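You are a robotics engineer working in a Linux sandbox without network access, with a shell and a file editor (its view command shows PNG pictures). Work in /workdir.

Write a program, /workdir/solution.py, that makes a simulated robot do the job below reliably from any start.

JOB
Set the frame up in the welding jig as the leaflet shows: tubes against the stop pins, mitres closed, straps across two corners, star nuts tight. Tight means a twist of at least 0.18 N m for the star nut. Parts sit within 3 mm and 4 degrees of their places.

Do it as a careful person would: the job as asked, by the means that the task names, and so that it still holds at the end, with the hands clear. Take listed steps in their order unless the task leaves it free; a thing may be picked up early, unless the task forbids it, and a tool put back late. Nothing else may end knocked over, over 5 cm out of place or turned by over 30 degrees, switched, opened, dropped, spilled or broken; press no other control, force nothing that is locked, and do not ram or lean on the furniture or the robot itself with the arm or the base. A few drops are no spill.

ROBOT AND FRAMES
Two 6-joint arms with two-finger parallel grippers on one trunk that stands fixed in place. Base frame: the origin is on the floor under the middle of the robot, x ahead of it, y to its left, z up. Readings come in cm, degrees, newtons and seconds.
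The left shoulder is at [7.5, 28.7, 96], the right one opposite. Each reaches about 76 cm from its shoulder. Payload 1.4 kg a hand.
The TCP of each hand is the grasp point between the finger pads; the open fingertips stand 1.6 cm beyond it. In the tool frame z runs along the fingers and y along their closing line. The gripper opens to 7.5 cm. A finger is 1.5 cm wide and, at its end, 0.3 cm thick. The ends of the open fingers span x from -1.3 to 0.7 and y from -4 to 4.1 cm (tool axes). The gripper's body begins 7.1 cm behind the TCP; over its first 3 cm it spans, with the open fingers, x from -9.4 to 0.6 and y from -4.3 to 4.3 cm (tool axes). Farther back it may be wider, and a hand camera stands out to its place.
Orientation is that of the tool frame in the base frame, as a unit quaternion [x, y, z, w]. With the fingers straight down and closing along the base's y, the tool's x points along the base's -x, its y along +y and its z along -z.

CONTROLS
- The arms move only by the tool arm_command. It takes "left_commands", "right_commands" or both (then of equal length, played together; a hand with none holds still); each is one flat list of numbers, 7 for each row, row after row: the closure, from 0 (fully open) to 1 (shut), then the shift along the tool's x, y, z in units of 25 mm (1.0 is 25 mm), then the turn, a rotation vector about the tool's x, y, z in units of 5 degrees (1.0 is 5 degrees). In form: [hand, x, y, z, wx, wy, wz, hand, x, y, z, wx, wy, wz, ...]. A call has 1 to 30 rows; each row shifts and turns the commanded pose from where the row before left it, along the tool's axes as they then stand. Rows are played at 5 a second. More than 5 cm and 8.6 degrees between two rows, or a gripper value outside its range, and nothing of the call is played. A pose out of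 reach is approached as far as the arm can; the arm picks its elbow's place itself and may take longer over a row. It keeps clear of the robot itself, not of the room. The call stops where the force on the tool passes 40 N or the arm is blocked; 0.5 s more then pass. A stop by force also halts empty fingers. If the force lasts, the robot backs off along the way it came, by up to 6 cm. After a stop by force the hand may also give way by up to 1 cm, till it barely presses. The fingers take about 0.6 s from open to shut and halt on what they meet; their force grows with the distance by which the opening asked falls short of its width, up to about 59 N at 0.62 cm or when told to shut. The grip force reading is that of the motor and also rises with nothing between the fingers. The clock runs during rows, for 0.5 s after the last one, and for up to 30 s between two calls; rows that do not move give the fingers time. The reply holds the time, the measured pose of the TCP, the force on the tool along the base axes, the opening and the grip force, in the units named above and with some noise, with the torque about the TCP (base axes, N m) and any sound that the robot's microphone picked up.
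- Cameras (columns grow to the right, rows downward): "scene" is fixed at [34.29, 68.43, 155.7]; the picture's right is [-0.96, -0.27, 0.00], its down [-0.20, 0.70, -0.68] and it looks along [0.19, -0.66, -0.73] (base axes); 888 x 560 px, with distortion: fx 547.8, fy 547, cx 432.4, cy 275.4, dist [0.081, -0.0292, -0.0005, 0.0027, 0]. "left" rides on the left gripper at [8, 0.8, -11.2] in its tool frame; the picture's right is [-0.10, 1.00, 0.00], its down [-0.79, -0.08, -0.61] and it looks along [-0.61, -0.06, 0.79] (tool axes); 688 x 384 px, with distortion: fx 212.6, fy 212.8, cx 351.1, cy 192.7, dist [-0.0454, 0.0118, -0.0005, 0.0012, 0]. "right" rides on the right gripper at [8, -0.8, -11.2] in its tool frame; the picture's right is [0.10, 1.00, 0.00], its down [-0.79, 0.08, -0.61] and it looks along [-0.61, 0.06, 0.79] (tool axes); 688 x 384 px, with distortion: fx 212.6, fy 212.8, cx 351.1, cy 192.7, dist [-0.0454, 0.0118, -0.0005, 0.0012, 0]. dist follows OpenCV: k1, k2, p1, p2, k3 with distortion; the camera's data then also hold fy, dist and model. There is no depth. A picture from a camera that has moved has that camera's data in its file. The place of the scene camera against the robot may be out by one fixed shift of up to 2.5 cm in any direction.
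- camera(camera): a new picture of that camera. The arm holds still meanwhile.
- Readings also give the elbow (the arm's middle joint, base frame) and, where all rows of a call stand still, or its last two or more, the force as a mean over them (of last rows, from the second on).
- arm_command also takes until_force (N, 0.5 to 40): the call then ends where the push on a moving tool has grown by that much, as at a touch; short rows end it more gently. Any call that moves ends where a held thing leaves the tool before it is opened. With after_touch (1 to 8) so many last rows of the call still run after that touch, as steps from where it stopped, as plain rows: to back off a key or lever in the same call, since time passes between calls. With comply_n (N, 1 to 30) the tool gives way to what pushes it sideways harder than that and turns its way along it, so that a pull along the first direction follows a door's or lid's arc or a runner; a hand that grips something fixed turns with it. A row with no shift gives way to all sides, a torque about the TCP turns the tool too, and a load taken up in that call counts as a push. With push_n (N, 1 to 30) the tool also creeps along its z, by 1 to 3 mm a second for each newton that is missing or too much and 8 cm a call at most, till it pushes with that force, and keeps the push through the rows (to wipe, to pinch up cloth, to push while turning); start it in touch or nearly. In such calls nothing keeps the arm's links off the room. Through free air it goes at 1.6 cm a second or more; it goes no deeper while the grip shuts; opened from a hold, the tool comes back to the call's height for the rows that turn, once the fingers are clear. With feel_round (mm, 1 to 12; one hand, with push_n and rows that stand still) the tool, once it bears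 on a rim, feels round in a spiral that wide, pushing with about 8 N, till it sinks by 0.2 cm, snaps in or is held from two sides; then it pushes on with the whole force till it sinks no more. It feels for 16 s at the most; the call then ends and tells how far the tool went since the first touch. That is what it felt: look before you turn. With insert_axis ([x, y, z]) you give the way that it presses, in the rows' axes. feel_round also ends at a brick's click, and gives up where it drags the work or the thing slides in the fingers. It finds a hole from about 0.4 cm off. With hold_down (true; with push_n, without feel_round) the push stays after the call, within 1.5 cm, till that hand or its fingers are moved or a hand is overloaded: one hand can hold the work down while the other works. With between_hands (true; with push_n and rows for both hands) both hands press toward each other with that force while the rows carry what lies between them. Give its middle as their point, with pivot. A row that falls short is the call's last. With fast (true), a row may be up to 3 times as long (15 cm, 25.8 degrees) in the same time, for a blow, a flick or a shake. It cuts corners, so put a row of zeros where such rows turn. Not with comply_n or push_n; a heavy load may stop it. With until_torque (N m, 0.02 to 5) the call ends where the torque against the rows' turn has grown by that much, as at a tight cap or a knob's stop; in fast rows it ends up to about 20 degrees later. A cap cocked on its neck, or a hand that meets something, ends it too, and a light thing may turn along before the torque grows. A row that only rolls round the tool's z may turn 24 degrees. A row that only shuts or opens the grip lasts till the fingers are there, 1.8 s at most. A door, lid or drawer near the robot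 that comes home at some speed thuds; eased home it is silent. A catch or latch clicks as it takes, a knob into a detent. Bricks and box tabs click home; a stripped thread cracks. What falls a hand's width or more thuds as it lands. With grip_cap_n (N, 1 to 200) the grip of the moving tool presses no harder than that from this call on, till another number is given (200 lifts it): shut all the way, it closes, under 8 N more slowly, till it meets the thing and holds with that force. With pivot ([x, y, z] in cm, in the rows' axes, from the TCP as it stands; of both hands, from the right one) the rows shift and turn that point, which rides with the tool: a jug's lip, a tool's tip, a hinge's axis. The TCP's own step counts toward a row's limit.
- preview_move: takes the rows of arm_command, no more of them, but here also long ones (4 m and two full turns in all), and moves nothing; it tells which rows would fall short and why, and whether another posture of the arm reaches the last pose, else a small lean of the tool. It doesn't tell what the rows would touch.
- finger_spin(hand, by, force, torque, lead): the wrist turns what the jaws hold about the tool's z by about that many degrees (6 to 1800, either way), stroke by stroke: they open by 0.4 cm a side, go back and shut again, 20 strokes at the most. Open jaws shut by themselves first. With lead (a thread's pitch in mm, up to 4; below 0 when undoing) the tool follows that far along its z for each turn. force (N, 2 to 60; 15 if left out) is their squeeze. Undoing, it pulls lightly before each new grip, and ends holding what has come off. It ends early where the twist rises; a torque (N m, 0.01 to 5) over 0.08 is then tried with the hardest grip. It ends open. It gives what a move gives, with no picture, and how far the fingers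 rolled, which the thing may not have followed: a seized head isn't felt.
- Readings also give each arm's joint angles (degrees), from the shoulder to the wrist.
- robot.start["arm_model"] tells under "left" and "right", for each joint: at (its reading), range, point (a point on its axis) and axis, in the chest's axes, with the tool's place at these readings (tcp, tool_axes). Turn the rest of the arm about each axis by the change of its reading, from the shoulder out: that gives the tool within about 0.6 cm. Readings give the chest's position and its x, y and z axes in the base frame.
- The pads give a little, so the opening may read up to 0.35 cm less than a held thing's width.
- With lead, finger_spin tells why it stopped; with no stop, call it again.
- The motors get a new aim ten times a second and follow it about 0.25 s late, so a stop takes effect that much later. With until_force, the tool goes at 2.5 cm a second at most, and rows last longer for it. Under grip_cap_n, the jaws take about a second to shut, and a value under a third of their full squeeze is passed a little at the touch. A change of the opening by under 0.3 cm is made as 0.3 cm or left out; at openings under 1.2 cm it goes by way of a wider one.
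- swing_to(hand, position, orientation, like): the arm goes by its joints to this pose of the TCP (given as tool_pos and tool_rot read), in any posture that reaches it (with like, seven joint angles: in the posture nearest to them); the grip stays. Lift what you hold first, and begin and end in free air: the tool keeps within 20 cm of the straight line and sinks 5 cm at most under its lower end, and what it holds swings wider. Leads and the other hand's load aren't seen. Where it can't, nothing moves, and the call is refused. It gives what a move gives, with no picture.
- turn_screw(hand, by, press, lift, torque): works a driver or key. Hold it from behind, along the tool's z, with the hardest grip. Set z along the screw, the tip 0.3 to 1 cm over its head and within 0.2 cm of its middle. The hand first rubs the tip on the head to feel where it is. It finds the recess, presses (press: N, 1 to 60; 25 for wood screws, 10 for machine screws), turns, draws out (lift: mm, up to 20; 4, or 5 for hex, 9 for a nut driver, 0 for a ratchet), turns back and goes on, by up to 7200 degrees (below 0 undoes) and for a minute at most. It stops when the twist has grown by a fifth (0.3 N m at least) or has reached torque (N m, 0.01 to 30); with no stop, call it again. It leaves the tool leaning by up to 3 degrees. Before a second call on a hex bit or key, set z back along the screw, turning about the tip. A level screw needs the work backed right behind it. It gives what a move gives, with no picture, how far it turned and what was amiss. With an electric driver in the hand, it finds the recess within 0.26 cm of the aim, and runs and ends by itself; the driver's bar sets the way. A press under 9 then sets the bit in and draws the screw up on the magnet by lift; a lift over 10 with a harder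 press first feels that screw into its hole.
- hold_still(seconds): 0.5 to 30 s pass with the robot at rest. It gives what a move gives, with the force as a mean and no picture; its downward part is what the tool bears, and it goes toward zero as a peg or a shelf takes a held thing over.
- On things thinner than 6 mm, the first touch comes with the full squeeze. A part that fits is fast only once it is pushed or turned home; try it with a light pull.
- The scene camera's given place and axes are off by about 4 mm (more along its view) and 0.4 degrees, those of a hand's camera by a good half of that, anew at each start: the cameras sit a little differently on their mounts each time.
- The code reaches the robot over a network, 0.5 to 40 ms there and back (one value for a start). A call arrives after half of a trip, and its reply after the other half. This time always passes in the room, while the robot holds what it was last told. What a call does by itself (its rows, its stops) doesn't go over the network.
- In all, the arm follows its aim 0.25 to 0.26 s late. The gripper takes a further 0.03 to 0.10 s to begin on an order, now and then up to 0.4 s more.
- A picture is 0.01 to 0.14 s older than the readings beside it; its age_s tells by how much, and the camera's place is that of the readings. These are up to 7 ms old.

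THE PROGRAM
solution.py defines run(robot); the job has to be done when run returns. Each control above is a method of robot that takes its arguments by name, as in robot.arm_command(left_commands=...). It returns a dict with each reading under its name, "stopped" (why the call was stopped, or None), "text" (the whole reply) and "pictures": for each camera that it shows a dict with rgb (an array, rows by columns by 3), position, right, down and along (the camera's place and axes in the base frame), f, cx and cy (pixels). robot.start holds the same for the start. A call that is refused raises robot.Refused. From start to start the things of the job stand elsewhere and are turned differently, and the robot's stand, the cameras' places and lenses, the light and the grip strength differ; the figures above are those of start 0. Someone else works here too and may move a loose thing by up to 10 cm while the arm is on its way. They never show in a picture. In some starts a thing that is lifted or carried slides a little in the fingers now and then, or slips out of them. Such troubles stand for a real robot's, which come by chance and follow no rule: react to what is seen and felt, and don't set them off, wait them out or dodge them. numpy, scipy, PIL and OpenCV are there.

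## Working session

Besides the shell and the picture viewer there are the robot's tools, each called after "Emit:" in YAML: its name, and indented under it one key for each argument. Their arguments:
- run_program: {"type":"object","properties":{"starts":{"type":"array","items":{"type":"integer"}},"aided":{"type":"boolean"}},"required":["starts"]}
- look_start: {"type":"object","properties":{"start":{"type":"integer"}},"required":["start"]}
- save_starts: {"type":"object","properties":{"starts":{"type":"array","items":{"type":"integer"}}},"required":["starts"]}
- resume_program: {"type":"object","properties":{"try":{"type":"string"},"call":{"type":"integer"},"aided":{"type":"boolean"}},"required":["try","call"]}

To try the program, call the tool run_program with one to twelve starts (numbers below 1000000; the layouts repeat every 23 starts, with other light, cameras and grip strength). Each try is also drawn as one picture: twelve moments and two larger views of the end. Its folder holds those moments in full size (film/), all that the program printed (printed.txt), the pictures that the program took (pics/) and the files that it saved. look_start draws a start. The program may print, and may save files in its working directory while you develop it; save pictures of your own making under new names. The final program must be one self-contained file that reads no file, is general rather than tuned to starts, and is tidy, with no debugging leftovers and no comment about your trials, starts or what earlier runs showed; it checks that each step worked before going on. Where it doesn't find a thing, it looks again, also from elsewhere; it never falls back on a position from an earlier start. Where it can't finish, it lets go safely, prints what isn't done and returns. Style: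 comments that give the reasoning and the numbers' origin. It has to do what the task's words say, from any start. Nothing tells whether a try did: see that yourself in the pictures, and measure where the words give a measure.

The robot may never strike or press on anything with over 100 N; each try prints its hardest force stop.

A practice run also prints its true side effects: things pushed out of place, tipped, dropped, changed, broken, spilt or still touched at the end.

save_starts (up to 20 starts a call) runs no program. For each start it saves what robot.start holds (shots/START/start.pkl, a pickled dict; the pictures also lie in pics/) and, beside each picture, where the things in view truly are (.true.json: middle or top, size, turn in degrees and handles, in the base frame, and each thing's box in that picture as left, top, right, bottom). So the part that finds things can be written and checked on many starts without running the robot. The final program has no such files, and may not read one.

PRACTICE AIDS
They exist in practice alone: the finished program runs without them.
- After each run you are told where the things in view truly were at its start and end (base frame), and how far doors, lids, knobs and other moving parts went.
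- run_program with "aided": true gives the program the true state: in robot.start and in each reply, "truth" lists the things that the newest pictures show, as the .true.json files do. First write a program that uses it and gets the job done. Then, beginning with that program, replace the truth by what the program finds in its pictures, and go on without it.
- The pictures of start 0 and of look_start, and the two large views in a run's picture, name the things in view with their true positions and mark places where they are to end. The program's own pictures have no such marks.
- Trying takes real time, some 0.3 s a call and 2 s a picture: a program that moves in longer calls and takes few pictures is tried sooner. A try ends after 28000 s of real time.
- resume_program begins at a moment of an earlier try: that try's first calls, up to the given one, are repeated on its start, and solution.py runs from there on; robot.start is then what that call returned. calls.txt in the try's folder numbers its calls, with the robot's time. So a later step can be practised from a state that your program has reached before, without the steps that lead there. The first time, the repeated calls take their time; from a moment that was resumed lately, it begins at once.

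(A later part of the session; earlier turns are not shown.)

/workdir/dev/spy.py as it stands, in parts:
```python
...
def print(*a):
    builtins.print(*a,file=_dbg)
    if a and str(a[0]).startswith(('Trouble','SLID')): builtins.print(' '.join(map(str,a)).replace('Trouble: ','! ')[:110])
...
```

```bash
cd /workdir && sed -n 225,330p solution.py
```

```text
    def __init__(self, kind, T, put=False):
        self.kind, self.T, self.put = kind, T, put

    @property
    def place(self):
        return self.T[:3, 3]

    def distance(self, points):
        """How far the points lie outside the part; below 0 inside it."""
        points = apply(inverse(self.T), points)
        return np.min([(points @ prism.planes[:, :3].T + prism.planes[:, 3]).max(-1) for prism in self.kind.prisms], 0)

    def hides(self, eye, points):
        back = inverse(self.T)
        return np.any([prism.blocks(apply(back, eye), apply(back, points)) for prism in self.kind.prisms], 0)


# All sizes were measured in the hand cameras' pictures, against the holes' pitch of 5 cm.
TABLE_HEIGHT = 74.0
PLATE_UNDERSIDE, PLATE_TOP, PLATE_HALF, HOLE_RADIUS = 1.4, 2.6, (10.0, 15.0), 0.8
STUDS = np.array([(-2.5, 7.5), (2.5, -7.5)])
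# The holes' rims are eased, so their dark begins 0.4 mm under the plate's top.
HOLES = np.array([(x, y, PLATE_TOP - 0.04) for x in np.arange(-7.5, 8, 5) for y in np.arange(-12.5, 13, 5)
                  if norm(STUDS - (x, y)).min() > 1])
STUD_TOP = PLATE_TOP + 4.7
NUT_WIDTH = 3.75
STAR = circle(36) * (1.67 + 0.22 * np.cos(np.arange(36) * 60 * DEG))[:, None]
BAR = rounded(9.75, 2.15, 0.87)

# A pin's head is 2.4 cm high; its chamfers make it look a little lower.
PIN = Kind("stop pin", 4, "red", [Prism(circle(24) * 1.24, -1.13, 1.17), Prism(circle(16) * 0.76, -3.2, -1.13)],
           period=15, weight=1.4)
LONG, SHORT = TUBES = tube("long tube", 22.35, 2.7), tube("short tube", 12.35, 1.4)
STRAP = Kind("strap", 2, "yellow", [Prism(BAR, -0.5, 0.5)], [Face(BAR, 0.5, [(0.48, 0.5)])], 180, weight=1.5, bore=0.48)
NUT = Kind("star nut", 2, "black", [Prism(STAR, -0.05, 1.05), Prism(circle(12) * 1.04, -1.05, -0.05)],
           [Face(STAR, 1.05, [(0.38, 1.05), (0.66, 1.05)]), Face(STAR, 0.05, [(0.38, 1.05), (1.04, 1.05)], 180)],
           60, bore=0.66)
HOLDER = Kind("pin holder", 1, "green", [Prism(rounded(20.8, 5.6, 0.6), -1.2, 1.2)], period=180)
PLATE = Kind("plate", 1, "grey", [Prism(rounded(2 * PLATE_HALF[0], 2 * PLATE_HALF[1], 0.3), PLATE_UNDERSIDE, PLATE_TOP)])
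STUD = Kind("stud", 2, "grey", [Prism(circle(8) * 0.42, PLATE_TOP + 1.3, STUD_TOP),
                                Prism(circle(6) * 0.8, PLATE_TOP, PLATE_TOP + 1.3)])
STUD.points = np.vstack([at_height(circle(8)[:, :2] * 0.42, z) for z in np.arange(STUD_TOP, PLATE_TOP, -0.8)]
                        + [STUD.prisms[1].points])
JIG = [Part(PLATE, pose())] + [Part(STUD, flat(*stud, 0)) for stud in STUDS]


# ---------------------------------------------------------------- the hand's shape

FULL_OPENING, FINGERTIP = 7.5, 1.6
# A finger as the hand's camera shows it, from tip to root, in the tool's frame: the height
# z, where its back edge lies in x, and its thickness.  Its front edge stays at x = 0.6.
FINGER = np.array([(1.6, -0.44, 0.30), (0, -1.83, 0.52), (-2, -3.08, 1.09), (-4, -6.0, 1.97),
                   (-5.3, -9.3, 2.45), (-6.6, -9.3, 2.75)])
FINGER_FRONT = 0.6


def box(*spans):
    return np.array(np.meshgrid(*spans)).reshape(3, -1).T


def hand_solids(opening):
    """The corners of the convex pieces that the fingers and the gripper's body consist of."""
    sections = [box((back, FINGER_FRONT), (opening / 2, opening / 2 + thick), z) for z, back, thick in FINGER]
    pieces = [np.vstack(sections[:3]), np.vstack(sections[2:])]
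    return pieces + [piece * (1, -1, 1) for piece in pieces] + [box((-9.4, 0.7), (-4.6, 4.6), (-6.6, -20))]


def finger_points(opening):
    """Points over both fingers, the tips first, so close that no stud passes between them."""
    points = []
    for z in np.r_[FINGERTIP:-3:-0.4, -3.5:-7:-0.8]:
        back, thick = (np.interp(-z, -FINGER[:, 0], FINGER[:, k]) for k in (1, 2))
        across = np.linspace(back, FINGER_FRONT, int((FINGER_FRONT - back) / 1.1) + 2)
        points.append(box(across, np.outer((1, -1), (opening / 2, opening / 2 + thick)).ravel(), z))
    return np.vstack(points)


# The gripper's body, and the camera, which sits at (8, -11.2) and looks 37.6 degrees toward
# the fingers.  Their lowest edges were felt out on the bench with the hand leaning both ways.
BODY_POINTS = np.vstack([box(np.linspace(-10.2, 1.2, 11), np.linspace(-5, 5, 9), -6.3),
                         box((-10.2, 1.2), np.linspace(-5, 5, 9), (-8, -10)),
                         box(np.linspace(-1.8, 1.8, 4), np.linspace(-2.6, 2.6, 5), (-2.2, -0.9, 0.4, 1.6))
                         @ turn(1, 37.6) + (8, 0, -11.2)])


def hand_points(opening):
    return np.vstack([finger_points(opening), BODY_POINTS])


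def finger_outline(opening):
    """The fingers' edges that the camera sees against the room: (points, outward, along)."""
    z, back, thick = FINGER[::-1].T
    front_z, back_z = np.linspace(1.1, -5, 22), np.linspace(1.3, -2, 14)
    front = np.c_[np.full(22, FINGER_FRONT), opening / 2 + np.interp(front_z, z, thick), front_z]
    rear = np.c_[np.interp(back_z, z, back), np.full(14, opening / 2), back_z]
    edges = np.array([np.r_[front, rear], np.repeat([(0, 1, 0), (0, -1, 0)], (22, 14), 0),
                      unit(np.r_[np.gradient(front, axis=0), np.gradient(rear, axis=0)])])
    return np.concatenate([edges, edges * (1, -1, 1)], 1)


# ---------------------------------------------------------------- pictures

class View:
    """A picture with its lens and its camera's pose T (axes: right, down, along)."""
```

```bash
cd /workdir && ls runs/057_start207/pics | sed -n '7,14p;400,410p'; cat runs/057_start207/pics/$(ls runs/057_start207/pics | sed -n 401p) | head -c 700; echo; awk '$2>560 && $2<790' runs/057_start207/calls.txt | tr '\n' ';'
```

```text
005_left.json
005_left.png
006_left.json
006_left.png
009_left.json
009_left.png
012_left.json
012_left.png
1407_left.png
1409_left.json
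1409_left.png
1411_left.json
1411_left.png
1415_right.json
1415_right.png
1417_right.json
1417_right.png
1419_right.json
1419_right.png
{"position": [45.21, 44.18, 100.49], "right": [0.5788, 0.8126, 0.069], "down": [0.5933, -0.4776, 0.648], "along": [0.5595, -0.3342, -0.7585], "f": 212.6, "cx": 351.1, "cy": 192.7, "fy": 212.8, "dist": [-0.0454, 0.0118, -0.0005, 0.0012, 0], "model": "radial", "age_s": 0.027}
323 560.8 s arm_command;324 561.7 s arm_command;325 563.4 s arm_command;326 563.4 s camera;327 568.2 s arm_command;328 568.2 s camera;329 569.5 s arm_command;330 570.7 s arm_command;331 571.8 s arm_command;332 572.9 s arm_command;333 574.3 s arm_command;334 576.0 s arm_command;335 576.0 s camera;336 576.0 s camera;337 577.2 s arm_command;338 578.1 s arm_command;339 579.9 s arm_command;340 579.9 s camera;341 584.6 s arm_command;342 584.6 s camera;343 585.8 s arm_command;344 586.9 s arm_command;345 588.6 s arm_command;346 589.5 s arm_command;347 590.9 s arm_command;348 592.2 s arm_command;349 593.9 s arm_command;350 593.9 s camera;351 598.1 s arm_command;352 598.1 s camera;353 599.3 s arm_command;354 600.6 s arm_command;355 602.4 s arm_command;356 602.4 s camera;357 602.4 s camera;358 603.6 s arm_command;359 604.5 s arm_command;360 606.2 s arm_command;361 606.2 s camera;362 612.7 s arm_command;363 612.7 s camera;364 619.4 s arm_command;365 620.7 s arm_command;366 620.7 s camera;367 627.4 s arm_command;368 628.3 s arm_command;369 634.1 s arm_command;370 634.1 s camera;371 640.9 s arm_command;372 643.2 s arm_command;373 643.2 s camera;374 650.3 s arm_command;375 651.6 s arm_command;376 658.2 s arm_command;377 658.9 s arm_command;378 658.9 s camera;379 660.6 s arm_command;380 662.0 s arm_command;381 663.4 s arm_command;382 665.1 s arm_command;383 665.1 s camera;384 671.8 s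 arm_command;385 673.1 s arm_command;386 673.1 s camera;387 674.5 s arm_command;388 675.6 s arm_command;389 676.7 s arm_command;390 677.9 s arm_command;391 679.0 s arm_command;392 680.3 s arm_command;393 681.4 s arm_command;394 682.5 s arm_command;395 683.8 s arm_command;396 684.9 s arm_command;397 684.9 s camera;398 686.1 s arm_command;399 687.0 s arm_command;400 688.7 s arm_command;401 688.7 s camera;402 694.0 s arm_command;403 694.1 s camera;404 695.8 s arm_command;405 696.7 s arm_command;406 698.5 s arm_command;407 698.5 s camera;408 703.1 s arm_command;409 703.1 s camera;410 704.4 s arm_command;411 705.5 s arm_command;412 706.7 s arm_command;413 707.8 s arm_command;414 709.1 s arm_command;415 710.2 s arm_command;416 710.2 s camera;417 711.4 s arm_command;418 712.3 s arm_command;419 714.0 s arm_command;420 714.0 s camera;421 715.2 s arm_command;422 716.1 s arm_command;423 717.9 s arm_command;424 721.1 s arm_command;425 721.1 s camera;426 727.8 s arm_command;427 734.4 s arm_command;428 735.4 s arm_command;429 735.4 s camera;430 737.9 s arm_command;431 737.9 s camera;432 745.0 s arm_command;433 747.1 s arm_command;434 747.2 s camera;435 753.0 s arm_command;436 753.0 s camera;437 759.1 s arm_command;438 765.7 s arm_command;439 765.7 s camera;440 773.2 s arm_command;441 774.7 s arm_command;442 774.7 s camera;443 781.4 s arm_command;444 783.9 s arm_command;445 783.9 s camera;
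```

```bash
cd /workdir && sed -n 330,640p solution.py
```

```text
    def __init__(self, picture):
        self.K = np.array([[picture["f"], 0, picture["cx"]], [0, picture["fy"], picture["cy"]], [0, 0, 1]])
        self.dist = np.array(picture["dist"], float)
        axes = np.array([picture["right"], picture["down"], picture["along"]]).T
        self.T = pose(Rotation.from_matrix(axes).as_matrix(), picture["position"])
        self.rgb = cv2.GaussianBlur(picture["rgb"].astype(np.float32), (0, 0), 0.7)
        self.grey = self.rgb.mean(-1)
        self.free = np.ones(self.grey.shape, np.float32)     # 0 where the hand itself shows

    def project(self, points, T=None):
        T = self.T if T is None else T
        c = (points - T[:3, 3]) @ T[:3, :3]
        depth = np.maximum(c[..., 2], 1e-3)
        # The lens formula folds back far outside the picture, so such points are held off.
        x, y = np.clip(c[..., 0] / depth, -2.5, 2.5), np.clip(c[..., 1] / depth, -2.5, 2.5)
        k1, k2, p1, p2, k3 = self.dist
        r = x * x + y * y
        gain = 1 + r * (k1 + r * (k2 + r * k3))
        u = x * gain + 2 * p1 * x * y + p2 * (r + 2 * x * x)
        v = y * gain + 2 * p2 * x * y + p1 * (r + 2 * y * y)
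        return np.stack([self.K[0, 0] * u + self.K[0, 2], self.K[1, 1] * v + self.K[1, 2]], -1)

    def rays(self, pixels):
        n = cv2.undistortPointsIter(np.array(pixels, float).reshape(-1, 1, 2), self.K, self.dist,
                                    None, None, (cv2.TERM_CRITERIA_COUNT, 20, 0)).reshape(-1, 2)
        return unit(np.c_[n, np.ones(len(n))] @ self.T[:3, :3].T)

    def ground(self, pixels, z):
        """Where the pixels' rays meet the level z."""
        d = self.rays(pixels)
        return self.T[:3, 3] + d * ((z - self.T[2, 3]) / np.minimum(d[:, 2], -1e-3))[:, None]

    @staticmethod
    def sample(image, pixels):
        """The image between its pixels; 0 outside."""
        if not pixels.size:
            return np.zeros(pixels.shape[:-1] + image.shape[2:])
        uv = pixels.astype(np.float32).reshape(-1, pixels.shape[-2], 2)
        out = cv2.remap(image, uv[..., 0], uv[..., 1], cv2.INTER_LINEAR)
        return out.reshape(pixels.shape[:-1] + image.shape[2:])

    def paint(self, image, solids, T, margin):
        """Blanks an image where convex solids show, and so many pixels round them."""
        for corners in solids:
            outline = cv2.convexHull(np.rint(self.project(corners, T)).astype(np.int32))
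            cv2.fillConvexPoly(image, outline, 0)
            cv2.polylines(image, [outline], True, 0, 2 * margin)

    def sees(self, points):
        return self.sample(self.free, self.project(points)) > 0.99

    def doubt_at(self, point):
        """The covariance with which the error of the camera's pose displaces a point."""
        lever = np.c_[np.eye(3), np.cross(np.eye(3), point - self.T[:3, 3]).T * DEG]
        return lever @ self.doubt @ lever.T + 0.02 ** 2 * np.eye(3)


def grid(middle, reach, z, step):
    """A field of points at the level z, for looking at a picture as if from above."""
    x, y = np.meshgrid(*(m + np.arange(-r, r + 1e-6, step) for m, r in zip(middle, np.broadcast_to(reach, 2))),
                       indexing="ij")
    return np.stack([x, y, np.full_like(x, z)], -1)


def find_edges(view, image, points, outward, along, reach, T=None, darker=False):
    """Seeks, across each piece of outline, the steepest rise of the image toward the outside.

    In a colour image a change either way counts, but only a fall where darker is true.
    Returns the pixels found, the outline's normals in the picture and the rise per pixel.
    """
    uv = view.project(points, T)
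    tangent = unit(view.project(points + 0.01 * along, T) - uv)
    normal = tangent[:, ::-1] * (1, -1)
    normal *= np.sign(((view.project(points + 0.01 * outward, T) - uv) * normal).sum(1))[:, None]
    steps = np.arange(-reach - 1.5, reach + 1.51, 0.5)
    line = uv[:, None] + steps[:, None] * normal[:, None]
    profile = sum(view.sample(image, line + side * tangent[:, None]) for side in (-0.7, 0, 0.7)) / 3
    rise = 2 * ndimage.gaussian_filter1d(profile, 1.2, axis=1, order=1, mode="nearest")
    if rise.ndim == 3:
        rise = norm(rise) * ((rise.sum(-1) < 0) | ~np.reshape(darker, (-1, 1)))
    clear = ndimage.minimum_filter1d(view.sample(view.free, line), 7, axis=1, mode="nearest") > 0.99
    peak = (rise[:, 1:-1] > rise[:, :-2]) & (rise[:, 1:-1] >= rise[:, 2:]) & clear[:, 1:-1]
    merit = peak * rise[:, 1:-1] * np.exp(-0.5 * (steps[1:-1] / reach) ** 2)
    i, k = np.arange(len(uv)), merit.argmax(1) + 1
    a, b, c = rise[i, k - 1], rise[i, k], rise[i, k + 1]
    offset = steps[k] + 0.25 * np.clip((a - c) / np.minimum(a - 2 * b + c, -1e-9), -2, 2)
    return uv + offset[:, None] * normal, normal, np.where(merit.max(1) > 0, b, 0)


def robust_step(misses, jacobian, weights, prior, drift, scale):
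    """Least squares that discounts misses beyond scale pixels.

    prior is the information on the unknowns beforehand, drift how far they have left their
    prior mean.  Returns the step, the information that the misses add and their weights.
    """
    step = np.zeros(jacobian.shape[1])
    for _ in range(6):
        w = weights / (1 + ((misses + jacobian @ step) / scale) ** 2) ** 1.5
        info = (jacobian * w[:, None]).T @ jacobian
        step = -np.linalg.solve(info + prior, jacobian.T @ (w * misses) + prior @ drift)
    return step, info, w


# ---------------------------------------------------------------- seeing the plate

def dark_spots(view, middle, reach, z):
    """Places at the level z that are darker than a ring round them, as the holes are."""
    points = grid(middle, reach, z, 0.2)
    uv = view.project(points)
    shade = cv2.GaussianBlur(np.log(view.sample(view.grey, uv) + 6), (0, 0), 1.7)
    ring = np.stack([np.roll(shade, tuple(d), (0, 1)) for d in np.rint(circle(8)[:, :2] * 7).astype(int)])
    depth = (np.sort(ring, 0)[1] - shade) * (ndimage.minimum_filter(view.sample(view.free, uv), 9) > 0.99)
    peaks = (depth == ndimage.maximum_filter(depth, 11)) & (depth > 0.2)
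    return points[peaks], uv[peaks]


def lay_grid(spots, yaws, scales, reach):
    """The best ways to lay the plate's holes on the spots: (score, yaw, scale, middle)."""
    low = spots[:, :2].min(0) - 40
    field = np.ones(np.ceil((spots[:, :2].max(0) + 40 - low) / 0.2).astype(int), np.uint8)
    field[tuple(np.rint((spots[:, :2] - low) / 0.2).astype(int).T)] = 0
    field = np.exp(-(cv2.distanceTransform(field, cv2.DIST_L2, 5) * 0.2 / 0.9) ** 2)
    ways = []
    for yaw in yaws:
        for scale in scales:
            holes = (HOLES @ turn(2, yaw).T)[:, :2] * scale
            middles = (spots[:, None, :2] - holes).reshape(-1, 2)
            middles = middles[norm(middles) < reach]
            if len(middles):
                cells = np.rint((middles[:, None] + holes - low) / 0.2).astype(int)
                score = field[cells[..., 0], cells[..., 1]].sum(1)
                ways.append((score.max(), yaw, scale, middles[score.argmax()]))
    return sorted(ways, key=lambda way: -way[0])


def fit_spots(view, T, pixels, holes, prior):
    """Moves the camera pose T so that the holes fall on the pixels where they were seen."""
    start = T
    for scale in (12, 4, 2):
        misses, J = slopes(lambda s: (view.project(holes, nudged(T, s)) - pixels).ravel(), 6)
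        T = nudged(T, robust_step(misses, J, np.ones(len(misses)), prior, gap(start, T), scale)[0])
    return T


def fit_rims(view, T, holes, expected, prior):
    """Fits the camera pose T to the holes' rims: (pose, information, holes that agree)."""
    outward = np.tile(circle(16), (len(holes), 1))
    centres = np.repeat(holes, 16, 0)
    # Blur makes dark holes look smaller, so their radius is a seventh unknown.
    prior7, widen = np.diag(np.full(7, 1 / 0.04 ** 2)), 0.0
    prior7[:6, :6] = prior
    for reach in (3, 2, 1.5):
        rims = centres + (HOLE_RADIUS + widen) * outward
        found, normal, rise = find_edges(view, view.grey, rims, outward, np.cross(UP, outward), reach, T)
        misses, J = slopes(lambda s: ((view.project(rims + s[6] * outward, nudged(T, s[:6])) - found)
                                      * normal).sum(1), 7)
        step, info, w = robust_step(misses, J, np.clip(rise / 3 - 0.5, 0, 1), prior7,
                                    np.r_[gap(expected, T), widen], reach / 2.5)
        T, widen = nudged(T, step[:6]), widen + step[6]
    info = info[:6, :6] - np.outer(info[:6, 6], info[6, :6]) / (info[6, 6] + prior7[6, 6])
    return T, info, w.reshape(-1, 16).mean(1) > 0.4


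def yellow_edge(view, T):
    """How much yellower the plate's near edge is than its far edge, with the camera at T."""
    def yellowness(x):
        points = np.c_[np.full(15, x), np.linspace(-12, 12, 15), np.full(15, PLATE_TOP)]
        rgb = view.sample(view.rgb, view.project(points, T)) + 6
        return np.percentile(np.log(rgb[:, 1] / rgb[:, 2]), 70)
    return yellowness(0.3 - PLATE_HALF[0]) - yellowness(PLATE_HALF[0] - 0.6)


def search_plate(view):
    """The camera's pose over the plate, wherever on the bench that stands, or None.

    The view's own pose is the one that the robot reads, in the base frame.
    """
    z = TABLE_HEIGHT + PLATE_TOP
    spots, pixels = dark_spots(view, (52, 12), (31, 69), z)         # all that the arms can reach
    if len(spots) < 12:
        return None
    # Readings that are 6 degrees out stretch the view from above by up to a tenth.
    loose = np.diag(1 / np.array([4.0, 4, 4, 6, 6, 6]) ** 2)
    best, most = None, 14           # a grid laid one step beside the true one explains fewer
    for _, yaw, scale, middle in lay_grid(spots, np.arange(-90, 90, 3), (0.9, 0.95, 1, 1.05, 1.1), 200)[:6]:
        for half_turn in (0, 180):
            plate = flat(*middle, z - PLATE_TOP, yaw + half_turn)
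            apart = norm(apply(plate, HOLES * (scale, scale, 1))[:, None] - spots)
            near = apart.min(1) < 1.3
            T = fit_spots(view, inverse(plate) @ view.T, pixels[apart.argmin(1)[near]], HOLES[near], loose)
            T, _, agree = fit_rims(view, T, HOLES, T, loose)
            if agree.sum() > most and yellow_edge(view, T) > 0.3:
                best, most = T, agree.sum()
    return best


def sight_plate(view, holes, spread):
    """Corrects view.T, whose covariance is spread, by the holes; returns the information won."""
    holes = holes[view.sees(holes)]
    # Holes that are seen flatter than 14 degrees are slits of two pixels or so.
    holes = holes[unit(view.T[:3, 3] - holes)[:, 2] > 0.25]
    if len(holes) < 3:
        return None
    prior, T = inverse(spread), view.T
    spots, pixels = dark_spots(view, (0, 0), 17, PLATE_TOP)
    ways = lay_grid(spots, (-3, -1.5, 0, 1.5, 3), (1,), 2.3) if len(spots) else []   # under half a pitch
    if ways and ways[0][0] > 2.5:
        apart = norm(apply(flat(*ways[0][3], 0, ways[0][1]), holes)[:, None] - spots)
        near = apart.min(1) < 1.0
        if near.sum() >= 3:
            T = fit_spots(view, T, pixels[apart.argmin(1)[near]], holes[near], prior / 4)
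    T, _, agree = fit_rims(view, T, holes, view.T, prior)
    if agree.sum() < 3:
        return None
    view.T, info, agree = fit_rims(view, T, holes[agree], view.T, prior)
    return info


# ---------------------------------------------------------------- seeing the parts

def ramp(value, low, high):
    return np.clip((value - low) / (high - low), 0, 1)


def hues(rgb):
    """Log ratios red/green and green/blue, which light and shade hardly change."""
    return -np.diff(np.log(rgb + 8))


def wood_hue(view):
    """The hues of the bench round the plate: the reference that takes out a camera's colour cast."""
    points = grid((2, 0), (14, 30), 0, 1.0)
    points = points[(abs(points[..., :2]) > np.add(PLATE_HALF, 2)).any(-1) & view.sees(points)]
    return np.median(hues(view.sample(view.rgb, view.project(points))), 0)


def tint_maps(view, wood):
    """How red, yellow, green and grey each pixel is, from 0 to 1.

    The ramps lie about half way between the wood's hues and those of the parts in glare.
    """
    warm, sunny = np.moveaxis(hues(cv2.GaussianBlur(view.rgb, (0, 0), 0.6)) - wood, -1, 0)
    red, green = ramp(warm, 0.22, 0.45), ramp(-warm, 0.28, 0.42)
    neither = (1 - red) * (1 - green)
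    grey, light = ramp(-sunny, 0.07, 0.17) * neither, np.log(view.grey + 8)
    # Black takes on the bench's hue where that is all that lights it.
    black = np.maximum(grey, ramp(np.median(light) - light, 0.9, 1.3) * (1 - green))
    return {"red": red, "green": green, "grey": grey, "black": black, "light": light,
            "yellow": ramp(sunny - 0.6 * warm, 0.12, 0.24) * ramp(sunny, 0, 0.1) * neither}


def detail(eye, points):
    """Pixels to the cm on a level surface, in its foreshortened direction (the lens has f = 212)."""
    way = eye - points
    return 212 * np.maximum(way[..., 2], 0) / (way ** 2).sum(-1)


def in_sight(view, points, others):
    """Which points show in the picture, hidden neither by the hand nor by other things."""
    seen, eye = view.sees(points), view.T[:3, 3]
    for other in others:
        if seen.any() and norm(other.place - points.mean(0)) < 24:
            seen &= ~other.hides(eye, points)
    return seen


def find_seams(view, points, outward, along):
    """Seeks a thin dark line between two tubes across each point: how far out it begins, and how wide it is.

    A seam is about 70 % dark, so its width follows from the light that it swallows.  It counts
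    as wide where there is no tube on both sides of it.
    """
    across = np.arange(-0.6, 0.61, 0.05)
    lines = points[:, None] + across[:, None] * outward[:, None]
    shade = sum(view.sample(view.grey, view.project(lines + side * along[:, None])) + 1 for side in (-0.15, 0, 0.15))
    ends = shade[:, [0, -1]]
    dark = np.maximum(0.99 - shade / ends.min(1)[:, None], 1e-6)
    width = np.where(ends.max(1) < 1.3 * ends.min(1), dark.sum(1) * 0.05 / 0.7, 1)
    return dark ** 2 @ across / (dark ** 2).sum(1) - width / 2, width


def telling_edges(part, eye):
    """The edges by which an eye in a part's own frame knows it, in groups; the first bounds the part's colour.

    Of flat things only the upper face counts, as their sides mirror the bench.  A pin shows all its
    edges; a fallen nut, being black all over, only its contour.  Also says whether the part may hide some.
    """
    kind = part.kind
    if kind is PIN:
        return [prism.edges(eye) for prism in kind.prisms], True
    face = max(kind.faces, key=lambda face: face.normal @ (part.T[2, :3] + 0.7 * unit(eye)))
    circles = [face.circles] if face.normal @ unit(eye) > 0.3 else []
    if kind is NUT and part.T[2, 2] < 0.95:
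        contours = [prism.edges(eye, inner=False) for prism in kind.prisms]
        return [edges[:, ~other.blocks(eye, 2 * edges[0] - eye)]
                for edges, other in zip(contours, kind.prisms[::-1])] + circles, True
    return [face.rim] + circles, False


def outline_misses(view, part, others, reach):
    """Compares a part's edges with a picture: their misses in pixels, slopes and weights.

    An edge counts where the part's own colour lies just inside it.
    """
    kind, camera = part.kind, inverse(part.T) @ view.T
    pieces, whole = telling_edges(part, camera[:3, 3])
    points, outward, along = np.concatenate(pieces, 1)
    world, away = apply(part.T, points), outward @ part.T[:3, :3].T
    # At a mitre, a tube ends where the dark gap begins, not where the next tube does.
    tubes = [other for other in others if other.kind in TUBES and kind in TUBES]
```

```bash
cd /workdir && sed -n 640,900p solution.py
```

```text
    tubes = [other for other in others if other.kind in TUBES and kind in TUBES]
    apart, beyond = (np.min([np.full(len(world), 9)] + [tube.distance(world + out * away - 0.5 * UP) for tube in tubes], 0)
                     for out in (0, 0.7))
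    seen = in_sight(view, world, others + [part] * whole) & ((beyond < 0) | (apart > 0.4))
    begin, width = np.zeros(len(world)), np.ones(len(world))
    if (mitre := seen & (beyond < 0)).any():
        begin[mitre], width[mitre] = find_seams(view, world[mitre], away[mitre], along[mitre] @ part.T[:3, :3].T)
    shut = width < 0.015            # where no seam shows, the tube reaches right up to the next
    begin[shut], width[shut] = apart[shut], 0.03
    if not seen.any():
        return np.zeros(0), np.zeros((0, 6)), np.zeros(0)
    found, normal, rise = find_edges(view, view.rgb, points[seen], outward[seen], along[seen], reach, camera, mitre[seen])
    thin = width[seen] < 0.15
    found[thin], rise[thin] = view.project(world + begin[:, None] * away)[seen][thin], 100 * width[seen][thin] + 1.5
    own, world = view.sample(view.tints[kind.tint], found - 2 * normal), world[seen]
    coloured = (np.arange(len(points)) < pieces[0].shape[1])[seen]
    weight = ramp(rise, 1.5, 5) * np.where(coloured, own, 1 - own if kind is PIN else 1)
    misses = ((view.project(world + 0.01 * np.eye(4, 3, -1)[:, None]) - found) * normal).sum(-1)
    slope = (misses[1:] - misses[0]).T / 0.01
    return misses[0], np.c_[slope, np.cross(world - part.place, slope) * DEG], weight


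def freedom(shift, spin, axes=np.eye(3), pivot=np.zeros(3)):
    """The information of a prior with these spreads along and about three axes through a pivot."""
    A = np.kron(np.eye(2), axes.T)
    A[:3, 3:] = axes.T @ np.cross(np.eye(3), pivot).T * DEG
    return A.T @ np.diag(1 / np.r_[shift, spin] ** 2.0) @ A


# How far a thing may be from its guess, along and about x, y and z, by how it is supported.
RESTING = freedom((1.5, 1.5, 0.01), (0.05, 0.05, 15))
TUMBLED = freedom((1.5, 1.5, 1), (12, 12, 15))
ON_STUD = freedom((0.03, 0.03, 0.4), (0.3, 0.3, 15))


def fit_part(views, part, others, prior=RESTING, reaches=(6, 4, 2.5, 2)):
    """The part, moved onto its edges in the pictures; each may show it displaced by its own doubt.

    It also bears: seen, how many pieces of edge are in sight; share, how many of these are found;
    fit, that share in the direction that agrees least; and apparent, its pose in the last picture.
    """
    T, offsets = part.T, np.zeros((len(views), 3))
    if part.kind is PIN:            # a turn about its own axis does not show
        prior = prior + freedom((1e3, 1e3, 1e3), (1e3, 1e3, 0.01), T[:3, :3])
    prior = block_diag(prior, *(inverse(view.doubt_at(part.place)) for view in views))
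    for reach in reaches:
        misses, J, weights = zip(*(outline_misses(view, Part(part.kind, shifted(T, offset)), others, reach)
                                   for view, offset in zip(views, offsets)))
        step, _, agree = robust_step(np.concatenate(misses), np.c_[np.vstack(J), block_diag(*(j[:, :3] for j in J))],
                                     np.concatenate(weights), prior, np.r_[gap(part.T, T), offsets.ravel()], reach / 2)
        T, offsets = nudged(T, step[:6]), offsets + step[6:].reshape(-1, 3)
    fitted = Part(part.kind, T)
    fitted.seen, fitted.apparent = len(agree), shifted(T, offsets[-1])
    fitted.share = agree.sum() / max(len(agree), 0.4 * len(part.kind.prisms[0].outline))
    # A tube that lies shifted along itself still has its long edges in place, but not its ends.
    sideways = np.vstack(J)[:, :3] @ T[:3, :2]
    found, shown = ((sideways.T * weights) @ sideways + 20 * np.eye(2) for weights in (agree, 1))
    worst = np.linalg.eigvals(np.linalg.solve(shown, found)).real.min()
    fitted.fit = min(fitted.share, worst + 0.15)
    return fitted


def fit_either_way(views, part, others, *how):
    """Like fit_part, but a pin is also tried end for end, as its head looks the same both ways.

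    Behind an upright pin there are many edges that pass for a shank, so one picture does not tell.
    """
    fitted, upright = fit_part(views, part, others, *how), abs(part.T[2, 2]) > 0.7
    if part.kind is PIN and len(views) > upright:
        flipped = fit_part(views, Part(PIN, fitted.T @ pose(turn(1, 180))), others, *how)
        chance = 0.3 if upright else 0.2        # the share of edges that is found where there are none
        if (flipped.share - chance) * flipped.seen > (fitted.share - chance) * fitted.seen + 2:
            return flipped
    return fitted


def is_there(part, caution=0.0):
    """Whether a fit is good enough.

    Round things fit from 0.4 up and 0.3 at most where they are not.  Straight edges are easier
    to see, from 0.55 up, but half of them still match when the thing is shifted along itself.
    """
    return part.fit > (0.33 if part.kind in (PIN, NUT) else 0.45) + caution


def from_above(views, tint, points, others):
    """How much of a tint the pictures show at the points, the finer views counting more."""
    total, weights = np.zeros(points.shape[:-1]), 1.0
    for view in views:
        uv, shown, free = view.project(points), view.tints[tint].copy(), view.free.copy()
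        for other in others:
            solid, camera = [other.kind.prisms[0].corners], inverse(other.T) @ view.T
            if other.kind is PLATE and points[0, 0, 2] < PLATE_TOP:     # it hides what is lower
                view.paint(free, solid, camera, 1)
            elif other.kind is not PLATE and other.kind.tint == tint:   # what is known must not be found again
                view.paint(shown, solid, camera, 1)
        # A pixel's width and the doubt of the camera's pose both blur the place.
        blur = 1 / np.clip(detail(view.T[:3, 3], points), 0.01, 8) ** 2 + np.trace(view.doubt_at(points.mean((0, 1)))) / 3
        weight = view.sample(free, uv) / blur
        total, weights = total + weight * view.sample(shown, uv), weights + weight
    return (total / weights).astype(np.float32)


def stencil(outline, step, bore=0.0):
    """A filter that gives the mean inside an outline less the mean in a band round it and in its bore."""
    half = int(norm(outline).max() / step) + 5
    inside = np.zeros((2 * half + 1,) * 2, np.uint8)
    cv2.fillPoly(inside, [np.rint((outline[:, ::-1] / step + half) * 16).astype(np.int32)], 1, shift=4)
    band = cv2.dilate(inside, np.ones((5, 5), np.uint8)) - inside
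    radii = norm(grid((0, 0), half, 0, 1)) * step
    inside = cv2.erode(inside, np.ones((3, 3), np.uint8)) * (radii >= 1.2 * bore)
    band = band + 5 * (radii < 0.8 * bore)
    return (inside / inside.sum() - band / band.sum()).astype(np.float32)


def peaks(score, least, count):
    """The cells of a map's highest local maxima."""
    cells = np.argwhere((score == ndimage.maximum_filter(score, 7)) & (score > least))
    return [tuple(cell) for cell in cells[np.argsort(-score[tuple(cells.T)])[:count]]]


def over_plate(points, margin=0.0):
    return (abs(points[..., :2]) < np.add(PLATE_HALF, margin)).all(-1)


def flat_spots(views, kind, others, middle, reach, support):
    """Level poses on a support of some height at which a flat thing's top face fits its colour."""
    points = grid(middle, reach, support + kind.top - kind.bottom, 0.25)
    shown, yaws = from_above(views, kind.tint, points, others), np.arange(0, kind.period, 3)
    if kind.tint in ("grey", "black"):
        near = over_plate(points, 2.5)
        if points[0, 0, 2] > PLATE_TOP and near.any():      # the plate is grey too, but darker than a tube
            light = from_above(views, "light", points, [])
            shown[near] *= ramp(abs(light - np.median(light[near])), 0.1, 0.35)[near]
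        shown -= cv2.morphologyEx(shown, cv2.MORPH_OPEN, np.ones((25, 25)))     # floor and leaflet are over 6 cm broad
    outline = at_height(kind.prisms[0].outline, 0)
    scores = np.array([cv2.filter2D(shown, -1, stencil((outline @ turn(2, yaw).T)[:, :2], 0.25, kind.bore),
                                    borderType=cv2.BORDER_REPLICATE) for yaw in yaws])
    return [flat(*points[cell][:2], support - kind.bottom, yaws[scores[:, cell[0], cell[1]].argmax()] + flip)
            for cell in peaks(scores.max(0), 0.3, 4) for flip in ((0, 180) if kind.period == 360 else (0,))]


def slanted(slant, step):
    """Turns that lean the z axis over by slant, toward all sides."""
    return list(turn(2, np.arange(0, 360, step)) @ turn(1, slant))


def flat_guesses(views, kind, others, middle, reach, dropped):
    """Poses of a flat thing with their priors: on the bench, and once dropped also rolled over or on other things."""
    level, aslant = [np.eye(3)], [turn(1, pitch) for pitch in (-12, 0, 12)]
    if dropped and kind in TUBES:
        level += [turn(0, 90), turn(0, -90)]
        aslant = [pitched @ rolled for pitched in aslant for rolled in level]
    elif dropped and kind is NUT:   # it comes to rest on its back, on its rim, or on rim and boss
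        level, aslant = level + [turn(0, 180)], slanted(20, 120) + slanted(45, 45) + slanted(90, 45) + slanted(160, 120)
    guesses = []
    for support in (0, 1.3, PLATE_TOP, PLATE_TOP + 2) if dropped else (0,):
        for T in flat_spots(views, kind, others, middle, reach, support):
            if support == 0 or support >= PLATE_TOP and over_plate(T[:3, 3]):
                guesses += [(T @ pose(R), RESTING) for R in level]
            if support or dropped and kind is NUT:
                guesses += [(T @ pose(R), TUMBLED) for R in aslant]
    return guesses


def pin_guesses(views, others, middle, reach):
    """Poses of a pin under the reddest places, with their priors."""
    upright, fallen = [np.eye(3)], slanted(90, 30) + [turn(1, 180)]
    disc, guesses, reddest = stencil(circle(16)[:, :2] * 1.2, 0.25).clip(-0.004), [], []
    # What the pin rests on, and its head's height there.
    for ground, z, turns in ((None, 1.24, fallen), (None, 3.2, upright), (HOLDER, 3.7, upright + fallen),
                             (PLATE, PLATE_TOP + 1.2, upright + fallen), (PLATE, PLATE_TOP + 3.2, upright)):
        points = grid(middle, reach, z, 0.25)
        score = cv2.filter2D(from_above(views, "red", points, others), -1, disc)
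        reddest += [(score[cell], points[cell]) for cell in peaks(score, 0.35, 1)]
        for other in others:
            if other.kind in (HOLDER, PLATE):
                inside = other.distance(points * (1, 1, 0) + (other.place[2] + other.kind.top - 0.6) * UP) < -0.5
                score *= inside if other.kind is ground else ~inside
        if ground in (None, *(other.kind for other in others)):
            guesses += [(pose(R, points[cell]), RESTING) for cell in peaks(score, 0.35, 2) for R in turns]
    for _, place in sorted(reddest, key=lambda entry: -entry[0])[:2]:
        guesses += [(pose(R, place), TUMBLED) for slant in (25, 55, 85) for R in slanted(slant, 60)]
    return guesses


def finest(views, place):
    """The four views that show a place in most detail."""
    return sorted((view for view in views if view.sees(place[None])[0]), key=lambda view: -detail(view.T[:3, 3], place))[:4]


def plausible(part, prior, others):
    """Whether a thing can be at this pose: it rests on something and is inside nothing."""
    def apart(points, things):
        return np.min([other.distance(apply(part.T, points)) for other in things], initial=9)

    # The middle of the thinnest part lies 5 mm deep.  Shanks go into holes, and studs through things.
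    body = part.kind.prisms[0]
    solid = body.points if part.kind is PIN or prior is ON_STUD else part.kind.points
    if apart(solid, others) < -0.4 or apart([body.corners.mean(0)], others[len(JIG):]) < 0.33:
        return False
    propped, lowest = apart(part.kind.points, others) < 0.5, apply(part.T, part.kind.points)[:, 2].min()
    if lowest < -0.5 or lowest > 0.5 and not propped and prior is not ON_STUD:
        return False
    if prior is TUMBLED:            # it has to be clearly aslant; a slight slant needs something to lean on
        level = abs(part.T[2, 1:3]).max() if part.kind in TUBES else abs(part.T[2, 2])
        return level < np.cos((3 if propped else 20) * DEG)
    sunk = part.kind is PIN and part.T[2, 2] > 0.9 and over_plate(part.place) and part.place[2] < PLATE_TOP + 2
    return not sunk or norm(HOLES[:, :2] - part.place[:2]).min() < 0.3


def right_way_up(views, nut, others):
    """Whether a nut shows its brass ring in its top, where that fills a fifth of the disc tested, and none in its boss."""
    for side in (1, -1):
        disc = apply(nut.T, np.vstack([radius * circle(12) for radius in (0.4, 0.65, 0.9)]) + side * NUT.top * UP)
        brass = [view.sample(view.tints["yellow"], view.project(disc)).mean() for view in views
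                 if side * nut.T[:3, 2] @ unit(view.T[:3, 3] - nut.place) > 0.5 and in_sight(view, disc, others).all()]
        if brass and (max(brass) > 0.07) != (side > 0):
            return False
    return True


def seek(views, kind, others, guesses, caution):
    """The best fitting thing of a kind that any of the guesses leads to; or None.  Caution asks for a better fit."""
    def luck(part, prior):          # free to tumble, a fit catches some 15 pieces of edge anywhere
        return 15 / max(part.seen, 15) * (prior is TUMBLED)

    def merit(entry):               # lying level is also likelier
        return entry[0].fit - luck(*entry[:2]) - 0.04 * (entry[1] is TUMBLED)

    found = [(Part(kind, T), prior, finest(views, T[:3, 3])) for T, prior in guesses]
    for wide, reaches, keep in (((10, 7), (6, 3), 5), ((), (3, 2, 2), 1)):
        # The guesses for what has fallen over are rougher.
        found = [(fit_part(best, part, others, prior, wide * bool(prior is TUMBLED or part.T[2, 2] < -0.9) + reaches),
                  prior, best) for part, prior, best in found if best]
        found = [(part, prior, best) for part, prior, best in found
                 if plausible(part, prior, others) and (kind is not NUT or right_way_up(best, part, others))]
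        found = sorted(found, key=merit, reverse=True)[:keep]
    if found:
        part, prior, best = found[0]
        part = fit_either_way(best, part, others, prior, (2,))
        return part if is_there(part, max(luck(part, prior), 0.05 + caution)) else None


# ---------------------------------------------------------------- the arms

# Link lengths and the elbow's built-in bend, from robot.start["arm_model"].  Joints here
# are: swivel, shoulder, elbow, wrist pitch, wrist yaw and roll, signed alike for both arms.
SHOULDER_OUT, UPPER_ARM, FOREARM, WRIST_LINK, ELBOW_BEND = 2.0, 26.4, 25.22, 7.4, 13.77
WRIST = np.array([-4.4, 0.0, -16.63])       # where yaw and roll axes cross, in the tool's frame
JOINT_LOW = np.array([-140, -85, ELBOW_BEND, -88, -88, -118])
JOINT_HIGH = np.array([140, 118, 175, 88, 88, 118])
# The slab that carries the arms ends 10 cm ahead of their mounts.  So the TCP, the wrist, the
# camera and the gripper's far corners stay so far ahead of a mount: that, their bulk and 2 cm or so.
BULGES, AHEAD = np.array([(0, 0, 0), WRIST, (8, 0, -11.2), (-10.2, -5, -8), (-10.2, 5, -8)]), (15, 16, 15.5, 12, 12)
ROW_UNITS = np.array([2.5, 2.5, 2.5, 5, 5, 5])          # cm and degrees to 1.0 in a row of arm_command
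# A moving joint trails its aim by its friction over its stiffness (measured, degrees): so much
# when unburdened, and so much more under its full burden.
TRAIL, TRAIL_BURDENED = np.array([0.31, 0.47, 0.57, 0.33, 0.43, 0.44]), np.array([0, 0.35, 0, 0.25, 0, 0])
YIELD = np.array([0.72, 0.72, 0.72, 5.7, 5.7, 5.7]) / 100       # degrees that a joint gives to 1 N cm (measured)
```

```bash
cd /workdir && python3 - <<'P'
import glob,cv2,numpy as np,re
fs=sorted(glob.glob('runs/057_start207/pics/*.png'),key=lambda f:int(f.split('/')[-1].split('_')[0]))
nums=[(int(f.split('/')[-1].split('_')[0]),f) for f in fs]
print([n for n,f in nums if 380<n<470])
P
sed -n 900,1130p solution.py
```

```text
[381, 390, 392, 396, 397, 401, 403, 407, 411, 414, 420, 425, 428, 439, 443, 446, 450, 452, 459, 463, 468]

# What the readings miss, as mean and spread of each unknown: the mount's shift and tilt,
# the joints' zero points, their sag under gravity, the gears' play, the camera's seat, and
# a remainder in each joint that lasts only while the posture does.  They come from comparing
# the readings with the camera's pose over the plate's holes in many postures.
MOUNT, ZERO, SAG, PLAY, SEAT, REST = (slice(0, 6), slice(6, 12), slice(12, 16), slice(16, 22),
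                                      slice(22, 28), slice(28, 34))
ERROR_MEAN = np.r_[np.zeros(12), 0.3, 0.2, 0.6, -0.4, 0.18, 0.05, 0.03, 0.02, 0.06, 0.05, np.zeros(12)]
ERROR_SPREAD = np.r_[3, 3, 1.5, 1, 1, 4, 0.3, 1, 1, 3, 3, 3, 0.3, 0.4, 0.4, 0.3, 0.05, [0.03] * 5,
                     [0.25] * 3, [0.25] * 3, 0.06, 0.06, 0.08, 0.1, 0.1, 0.1]


def forward(q):
    """The tool's pose from the arm's mount, for any array of joint readings."""
    swivel, shoulder, elbow, pitch, yaw, roll = np.moveaxis(q, -1, 0)
    slants = np.stack([shoulder, shoulder + elbow - ELBOW_BEND, shoulder + elbow + pitch], -1) * DEG
    links = np.array([[UPPER_ARM], [FOREARM], [WRIST_LINK]])
    plane = turn(2, swivel)
    R = plane @ turn(1, shoulder + elbow + pitch) @ turn(0, yaw) @ turn(2, roll)
    return pose(R, plane[..., 0] * (SHOULDER_OUT + np.sin(slants) @ links) + UP * (np.cos(slants) @ links) - R @ WRIST)


def backward(T):
    """The joints (elbow up) for any array of tool poses from the mount; out of reach, the stretched arm's."""
    R = T[..., :3, :3]
    wrist = T[..., :3, 3] + R @ WRIST
    swivel = np.degrees(np.arctan2(wrist[..., 1], wrist[..., 0]))
    M = turn(2, -swivel) @ R
    slope = np.arctan2(M[..., 0, 2], M[..., 2, 2]) % (2 * np.pi)
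    out = norm(wrist[..., :2]) - SHOULDER_OUT - WRIST_LINK * np.sin(slope)
    high = wrist[..., 2] - WRIST_LINK * np.cos(slope)
    cosine = np.clip((out ** 2 + high ** 2 - UPPER_ARM ** 2 - FOREARM ** 2) / (2 * UPPER_ARM * FOREARM), -1, 1)
    bend = np.arccos(cosine)
    shoulder = np.arctan2(out, high) - np.arctan2(FOREARM * np.sin(bend), UPPER_ARM + FOREARM * cosine)
    elbow = bend + ELBOW_BEND * DEG
    return np.stack([swivel * DEG, shoulder, elbow, slope - shoulder - elbow,
                     -np.arcsin(np.clip(M[..., 1, 2], -1, 1)), np.arctan2(M[..., 1, 0], M[..., 1, 1])], -1) / DEG


def burden(q):
    """The share of the arm's own weight that bears on each joint."""
    upper, fore, hand = np.sin(np.radians([q[..., 1], q[..., 1] + q[..., 2] - ELBOW_BEND, q[..., 1:4].sum(-1)]))
    none = np.zeros_like(upper)
    return np.stack([none, upper + 0.6 * fore + 0.1 * hand, fore + 0.2 * hand, hand, np.sin(q[..., 4] * DEG), none], -1)


def give(q, point, weight):
    """How far the joints give to a weight (N) at a point of the tool."""
    return -YIELD * weight * slopes(lambda s: apply(forward(q + s), point)[2], 6)[1] / DEG


def joint_room(q):
    """Degrees to the nearest joint's end; each cm of reach left in the elbow counts as 3 degrees."""
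    reach = (UPPER_ARM + FOREARM) * (1 - np.cos((q[..., 2] - ELBOW_BEND) / 2 * DEG))
    return np.minimum(np.minimum(q - JOINT_LOW, JOINT_HIGH - q).min(-1), 3 * reach)


class Arm:
    """One arm with its hand and camera, and a Kalman filter of what its readings miss."""

    def __init__(self, robot, side):
        self.robot, self.side = robot, side
        self.sign = 1 if side == "left" else -1
        model = robot.start["arm_model"][side]
        self.mount = pose(p=(*model["point"][0][:2], robot.start["chest position"][2]))
        self.opening = self.asked = FULL_OPENING
        self.note(robot.start)
        axes = Rotation.from_matrix(np.array(model["tool_axes"]).T).as_matrix()
        self.camera = inverse(pose(axes, robot.start[side + "_tool_pos"])) @ View(robot.start["pictures"][side]).T
        self.base = self.mount                   # the mount in the jig's frame, once that is found
        self.errors, self.spread = ERROR_MEAN.copy(), np.diag(ERROR_SPREAD ** 2)
        self.slack = np.zeros(6)                 # on which flank of its gear each joint lies, -1 to 1
        self.q_seen = self.home = self.q
        self.aim = None                          # the commanded pose, where it is known
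        self.load = None                         # the held part, with its pose in the tool's frame
        self.wood = None                         # the bench's hues in this camera
        self.find_seat(View(robot.start["pictures"][side]))
        self.field = View(robot.start["pictures"][side])         # what the camera sees past the open hand
        self.field.paint(self.field.free, hand_solids(FULL_OPENING), self.lens(), 6)
        self.field.free = ndimage.minimum_filter(self.field.free, 15, mode="constant")

    # ---- readings and the model

    def note(self, reply):
        """Takes in a reply.  The joints read to 0.1 degree only; the tool's place refines them."""
        j = reply[self.side + "_joint angles"]
        q = np.array([-self.sign * j[0], j[1], j[3], j[4], -self.sign * (j[5] - 90), -self.sign * j[6]])
        place = np.array(reply[self.side + "_tool_pos"]) - self.mount[:3, 3]
        miss, J = slopes(lambda s: forward(q + s)[:3, 3] - place, 6)
        self.q = q - np.linalg.solve(J.T @ J + 0.1 * np.eye(6), J.T @ miss)
        self.opening, self.reply = reply[self.side + "_opening"], reply
        return reply

    def bent(self, q, errors):
        """What the joints truly are beyond their readings q."""
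        return errors[ZERO] + errors[REST] + burden(q) * np.r_[0, errors[SAG], 0] - errors[PLAY] * self.slack

    def droop(self, q):
        return give(q, self.load.place, self.load.kind.weight) if self.load else np.zeros(6)

    def tool(self, q=None, errors=None):
        """The tool's true pose at the readings q, or now."""
        q, errors = self.q if q is None else q, self.errors if errors is None else errors
        return nudged(self.base, errors[MOUNT]) @ forward(q + self.bent(q, errors))

    def from_mount(self, T):
        return inverse(nudged(self.base, self.errors[MOUNT])) @ T

    def lens(self, errors=None):
        """The camera's true pose in the tool's frame."""
        return nudged(self.camera, (self.errors if errors is None else errors)[SEAT])

    def joints(self, T):
        """The readings at which the tool truly is at T (any array of poses)."""
        true = backward(self.from_mount(T))
        return true - self.bent(true - self.errors[ZERO], self.errors)

    def play(self, T):
        """How many degrees of joint travel are left at any array of tool poses; none out of reach."""
        bulges = apply(self.from_mount(T), BULGES)
        clear = (bulges[..., 0] > AHEAD).all(-1) & (self.sign * bulges[..., 0, 1] > -50)     # the other arm is 60 cm aside
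        return np.where(clear, joint_room(self.joints(T)), -99)

    def trunk_room(self, q):
        """How much farther from the robot than need be the hand is at any array of readings; over the mount it is free."""
        bulges = apply(self.from_mount(self.tool(q)), BULGES)
        return np.maximum(bulges[..., 0] - AHEAD, bulges[..., 2] - 2).min(-1)

    def holding(self, goal, shift):
        """The tool's pose that has the load so far from the goal."""
        return shifted(goal @ inverse(self.load.T), shift)

    def over(self, goal):
        """How high the load is over the goal."""
        return (self.tool() @ self.load.T - goal)[2, 3]

    def picture(self):
        view = View(self.robot.camera(camera=self.side)["pictures"][self.side])
        view.T = self.tool() @ self.lens()
        view.paint(view.free, hand_solids(self.opening), self.lens(), 2)
        return view

    def find_seat(self, view):
        """Measures how the camera sits on the hand, by the outline of the wide open fingers."""
        points, outward, along = finger_outline(FULL_OPENING)
        view.free[:] = 1
        prior, seat = inverse(self.spread[SEAT, SEAT]), self.errors[SEAT].copy()
        for reach in (7, 4, 3, 2, 2):
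            found, normal, rise = find_edges(view, view.grey, points, outward, along, reach, nudged(self.camera, seat))
            misses, J = slopes(lambda s: ((view.project(points, nudged(self.camera, seat + s)) - found)
                                          * normal).sum(1), 6)
            step, info, _ = robust_step(misses, J, np.clip(rise / 3 - 0.5, 0, 1), prior,
                                        seat - self.errors[SEAT], reach / 2.5)
            seat += step
        self.errors[SEAT], self.spread[SEAT, SEAT] = seat, inverse(prior + info)

    def learn(self, view, holes):
        """Corrects the view's pose and the arm's model by the holes; says whether any were seen."""
        keep = np.ones(len(self.errors))
        keep[REST] = np.exp(-norm(self.q - self.q_seen) / 15 - 0.3)
        self.q_seen = self.q
        self.errors = ERROR_MEAN + keep * (self.errors - ERROR_MEAN)
        self.spread = self.spread * np.outer(keep, keep) + np.diag((1 - keep ** 2) * ERROR_SPREAD ** 2)
        view.T = expected = self.tool() @ self.lens()
        _, H = slopes(lambda s: gap(expected, self.tool(errors=self.errors + s) @ self.lens(self.errors + s)),
                      len(self.errors))
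        doubt = H @ self.spread @ H.T
        info = sight_plate(view, holes, doubt)
        if info is not None:
            gain = self.spread @ H.T @ inverse(doubt)
            self.errors = self.errors + gain @ gap(expected, view.T)
            self.spread = self.spread - gain @ (doubt - inverse(inverse(doubt) + info)) @ gain.T
        view.tool, view.doubt = view.T @ inverse(self.lens()), H @ self.spread @ H.T
        return info is not None

    def anchor(self, view):
        """Finds the plate anywhere in a view and takes its frame from then on; says whether it did."""
        T = search_plate(view)
        if T is None:
            return False
        # The mount stands upright, so only the place and the heading are taken over.
        seen = view.T @ inverse(T)
        self.base = inverse(flat(seen[0, 3], seen[1, 3], TABLE_HEIGHT, heading(seen[:3, 0]))) @ self.mount
        return self.learn(view, HOLES)

    # ---- moving

    def swing(self, q):
        """Goes to the readings q through free air, which also fixes the commanded pose anew."""
        T = self.mount @ forward(q)
        s = -self.sign
        like = [s * q[0], q[1], 0, q[2], q[3], 90 + s * q[4], s * q[5]]
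        before = self.q
        try:
            reply = self.note(self.robot.swing_to(
                hand=self.side, position=T[:3, 3].tolist(), like=[float(a) for a in like],
                orientation=Rotation.from_matrix(T[:3, :3]).as_quat().tolist()))
        except self.robot.Refused as refusal:
            raise Trouble(f"the {self.side} arm may not swing there: {refusal}")
        self.slack = np.clip(self.slack + (self.q - before) / 0.2, -1, 1)
        self.aim = None if reply["stopped"] else forward(q)

    def send(self, aims, openings=None, **options):
        """Plays joint aims as rows, five a second."""
        if self.aim is None:
            self.aim = forward(self.q)
        openings = np.broadcast_to(self.asked if openings is None else openings, len(aims))
        rows, poses = [], []
        for q, opening in zip(aims, openings):
            pieces = 2
            while pieces > 1:       # a row may shift by 5 cm and turn by 8.6 degrees at most
                step = gap(pose(), inverse(self.aim) @ forward(q))
                pieces = int(max(norm(step[:3]) / 4.9, norm(step[3:]) / 8.5)) + 1
                # Rows count to two decimals; rounding here keeps the commanded pose known exactly.
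                row = np.round(step / pieces / ROW_UNITS, 2)
                self.aim = self.aim @ nudged(pose(), row * ROW_UNITS)
                rows.append([round(1 - opening / FULL_OPENING, 2), *row])
                poses.append(self.aim)
        self.asked = openings[-1]
        for first in range(0, len(rows), 30):
            try:
                reply = self.note(self.robot.arm_command(
                    **{self.side + "_commands": np.ravel(rows[first:first + 30]).tolist()}, **options))
            except self.robot.Refused as refusal:
                self.aim = None
                raise Trouble(f"the {self.side} arm refused a move: {refusal}")
            if reply["stopped"]:
                self.aim = None
                raise Stopped(f"the {self.side} arm was {reply['stopped']}")
            # A miss beyond what the soft joints give means that the robot has held the arm off itself.
            miss = gap(forward(self.q), poses[:first + 30][-1])
```

```bash
cd /workdir && cat > /tmp/sheet.py <<'P'
import glob,cv2,numpy as np,re,sys
run=sys.argv[1]; lo,hi=int(sys.argv[2]),int(sys.argv[3])
fs=sorted(glob.glob(f'/workdir/runs/{run}/pics/*.png'),key=lambda f:int(f.split('/')[-1].split('_')[0]))
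fs=[f for f in fs if 'scene' not in f][2:]
calls=[int(l.split()[0]) for l in open(f'/workdir/runs/{run}/calls.txt') if l.strip().endswith('camera')]
print(len(fs),len(calls))
ims=[]
for f,c in zip(fs,calls):
    if lo<=c<=hi:
        im=cv2.imread(f); cv2.putText(im,f'{c} {f.split("/")[-1]}',(5,20),0,.6,(0,0,255),2); ims.append(im)
n=int(sys.argv[4]) if len(sys.argv)>4 else 3
while len(ims)%n: ims.append(ims[0]*0)
cv2.imwrite('/tmp/a.png',np.vstack([np.hstack(ims[i:i+n]) for i in range(0,len(ims),n)]))
P
python3 /tmp/sheet.py 057_start207 400 436
```

```text
774 774
```

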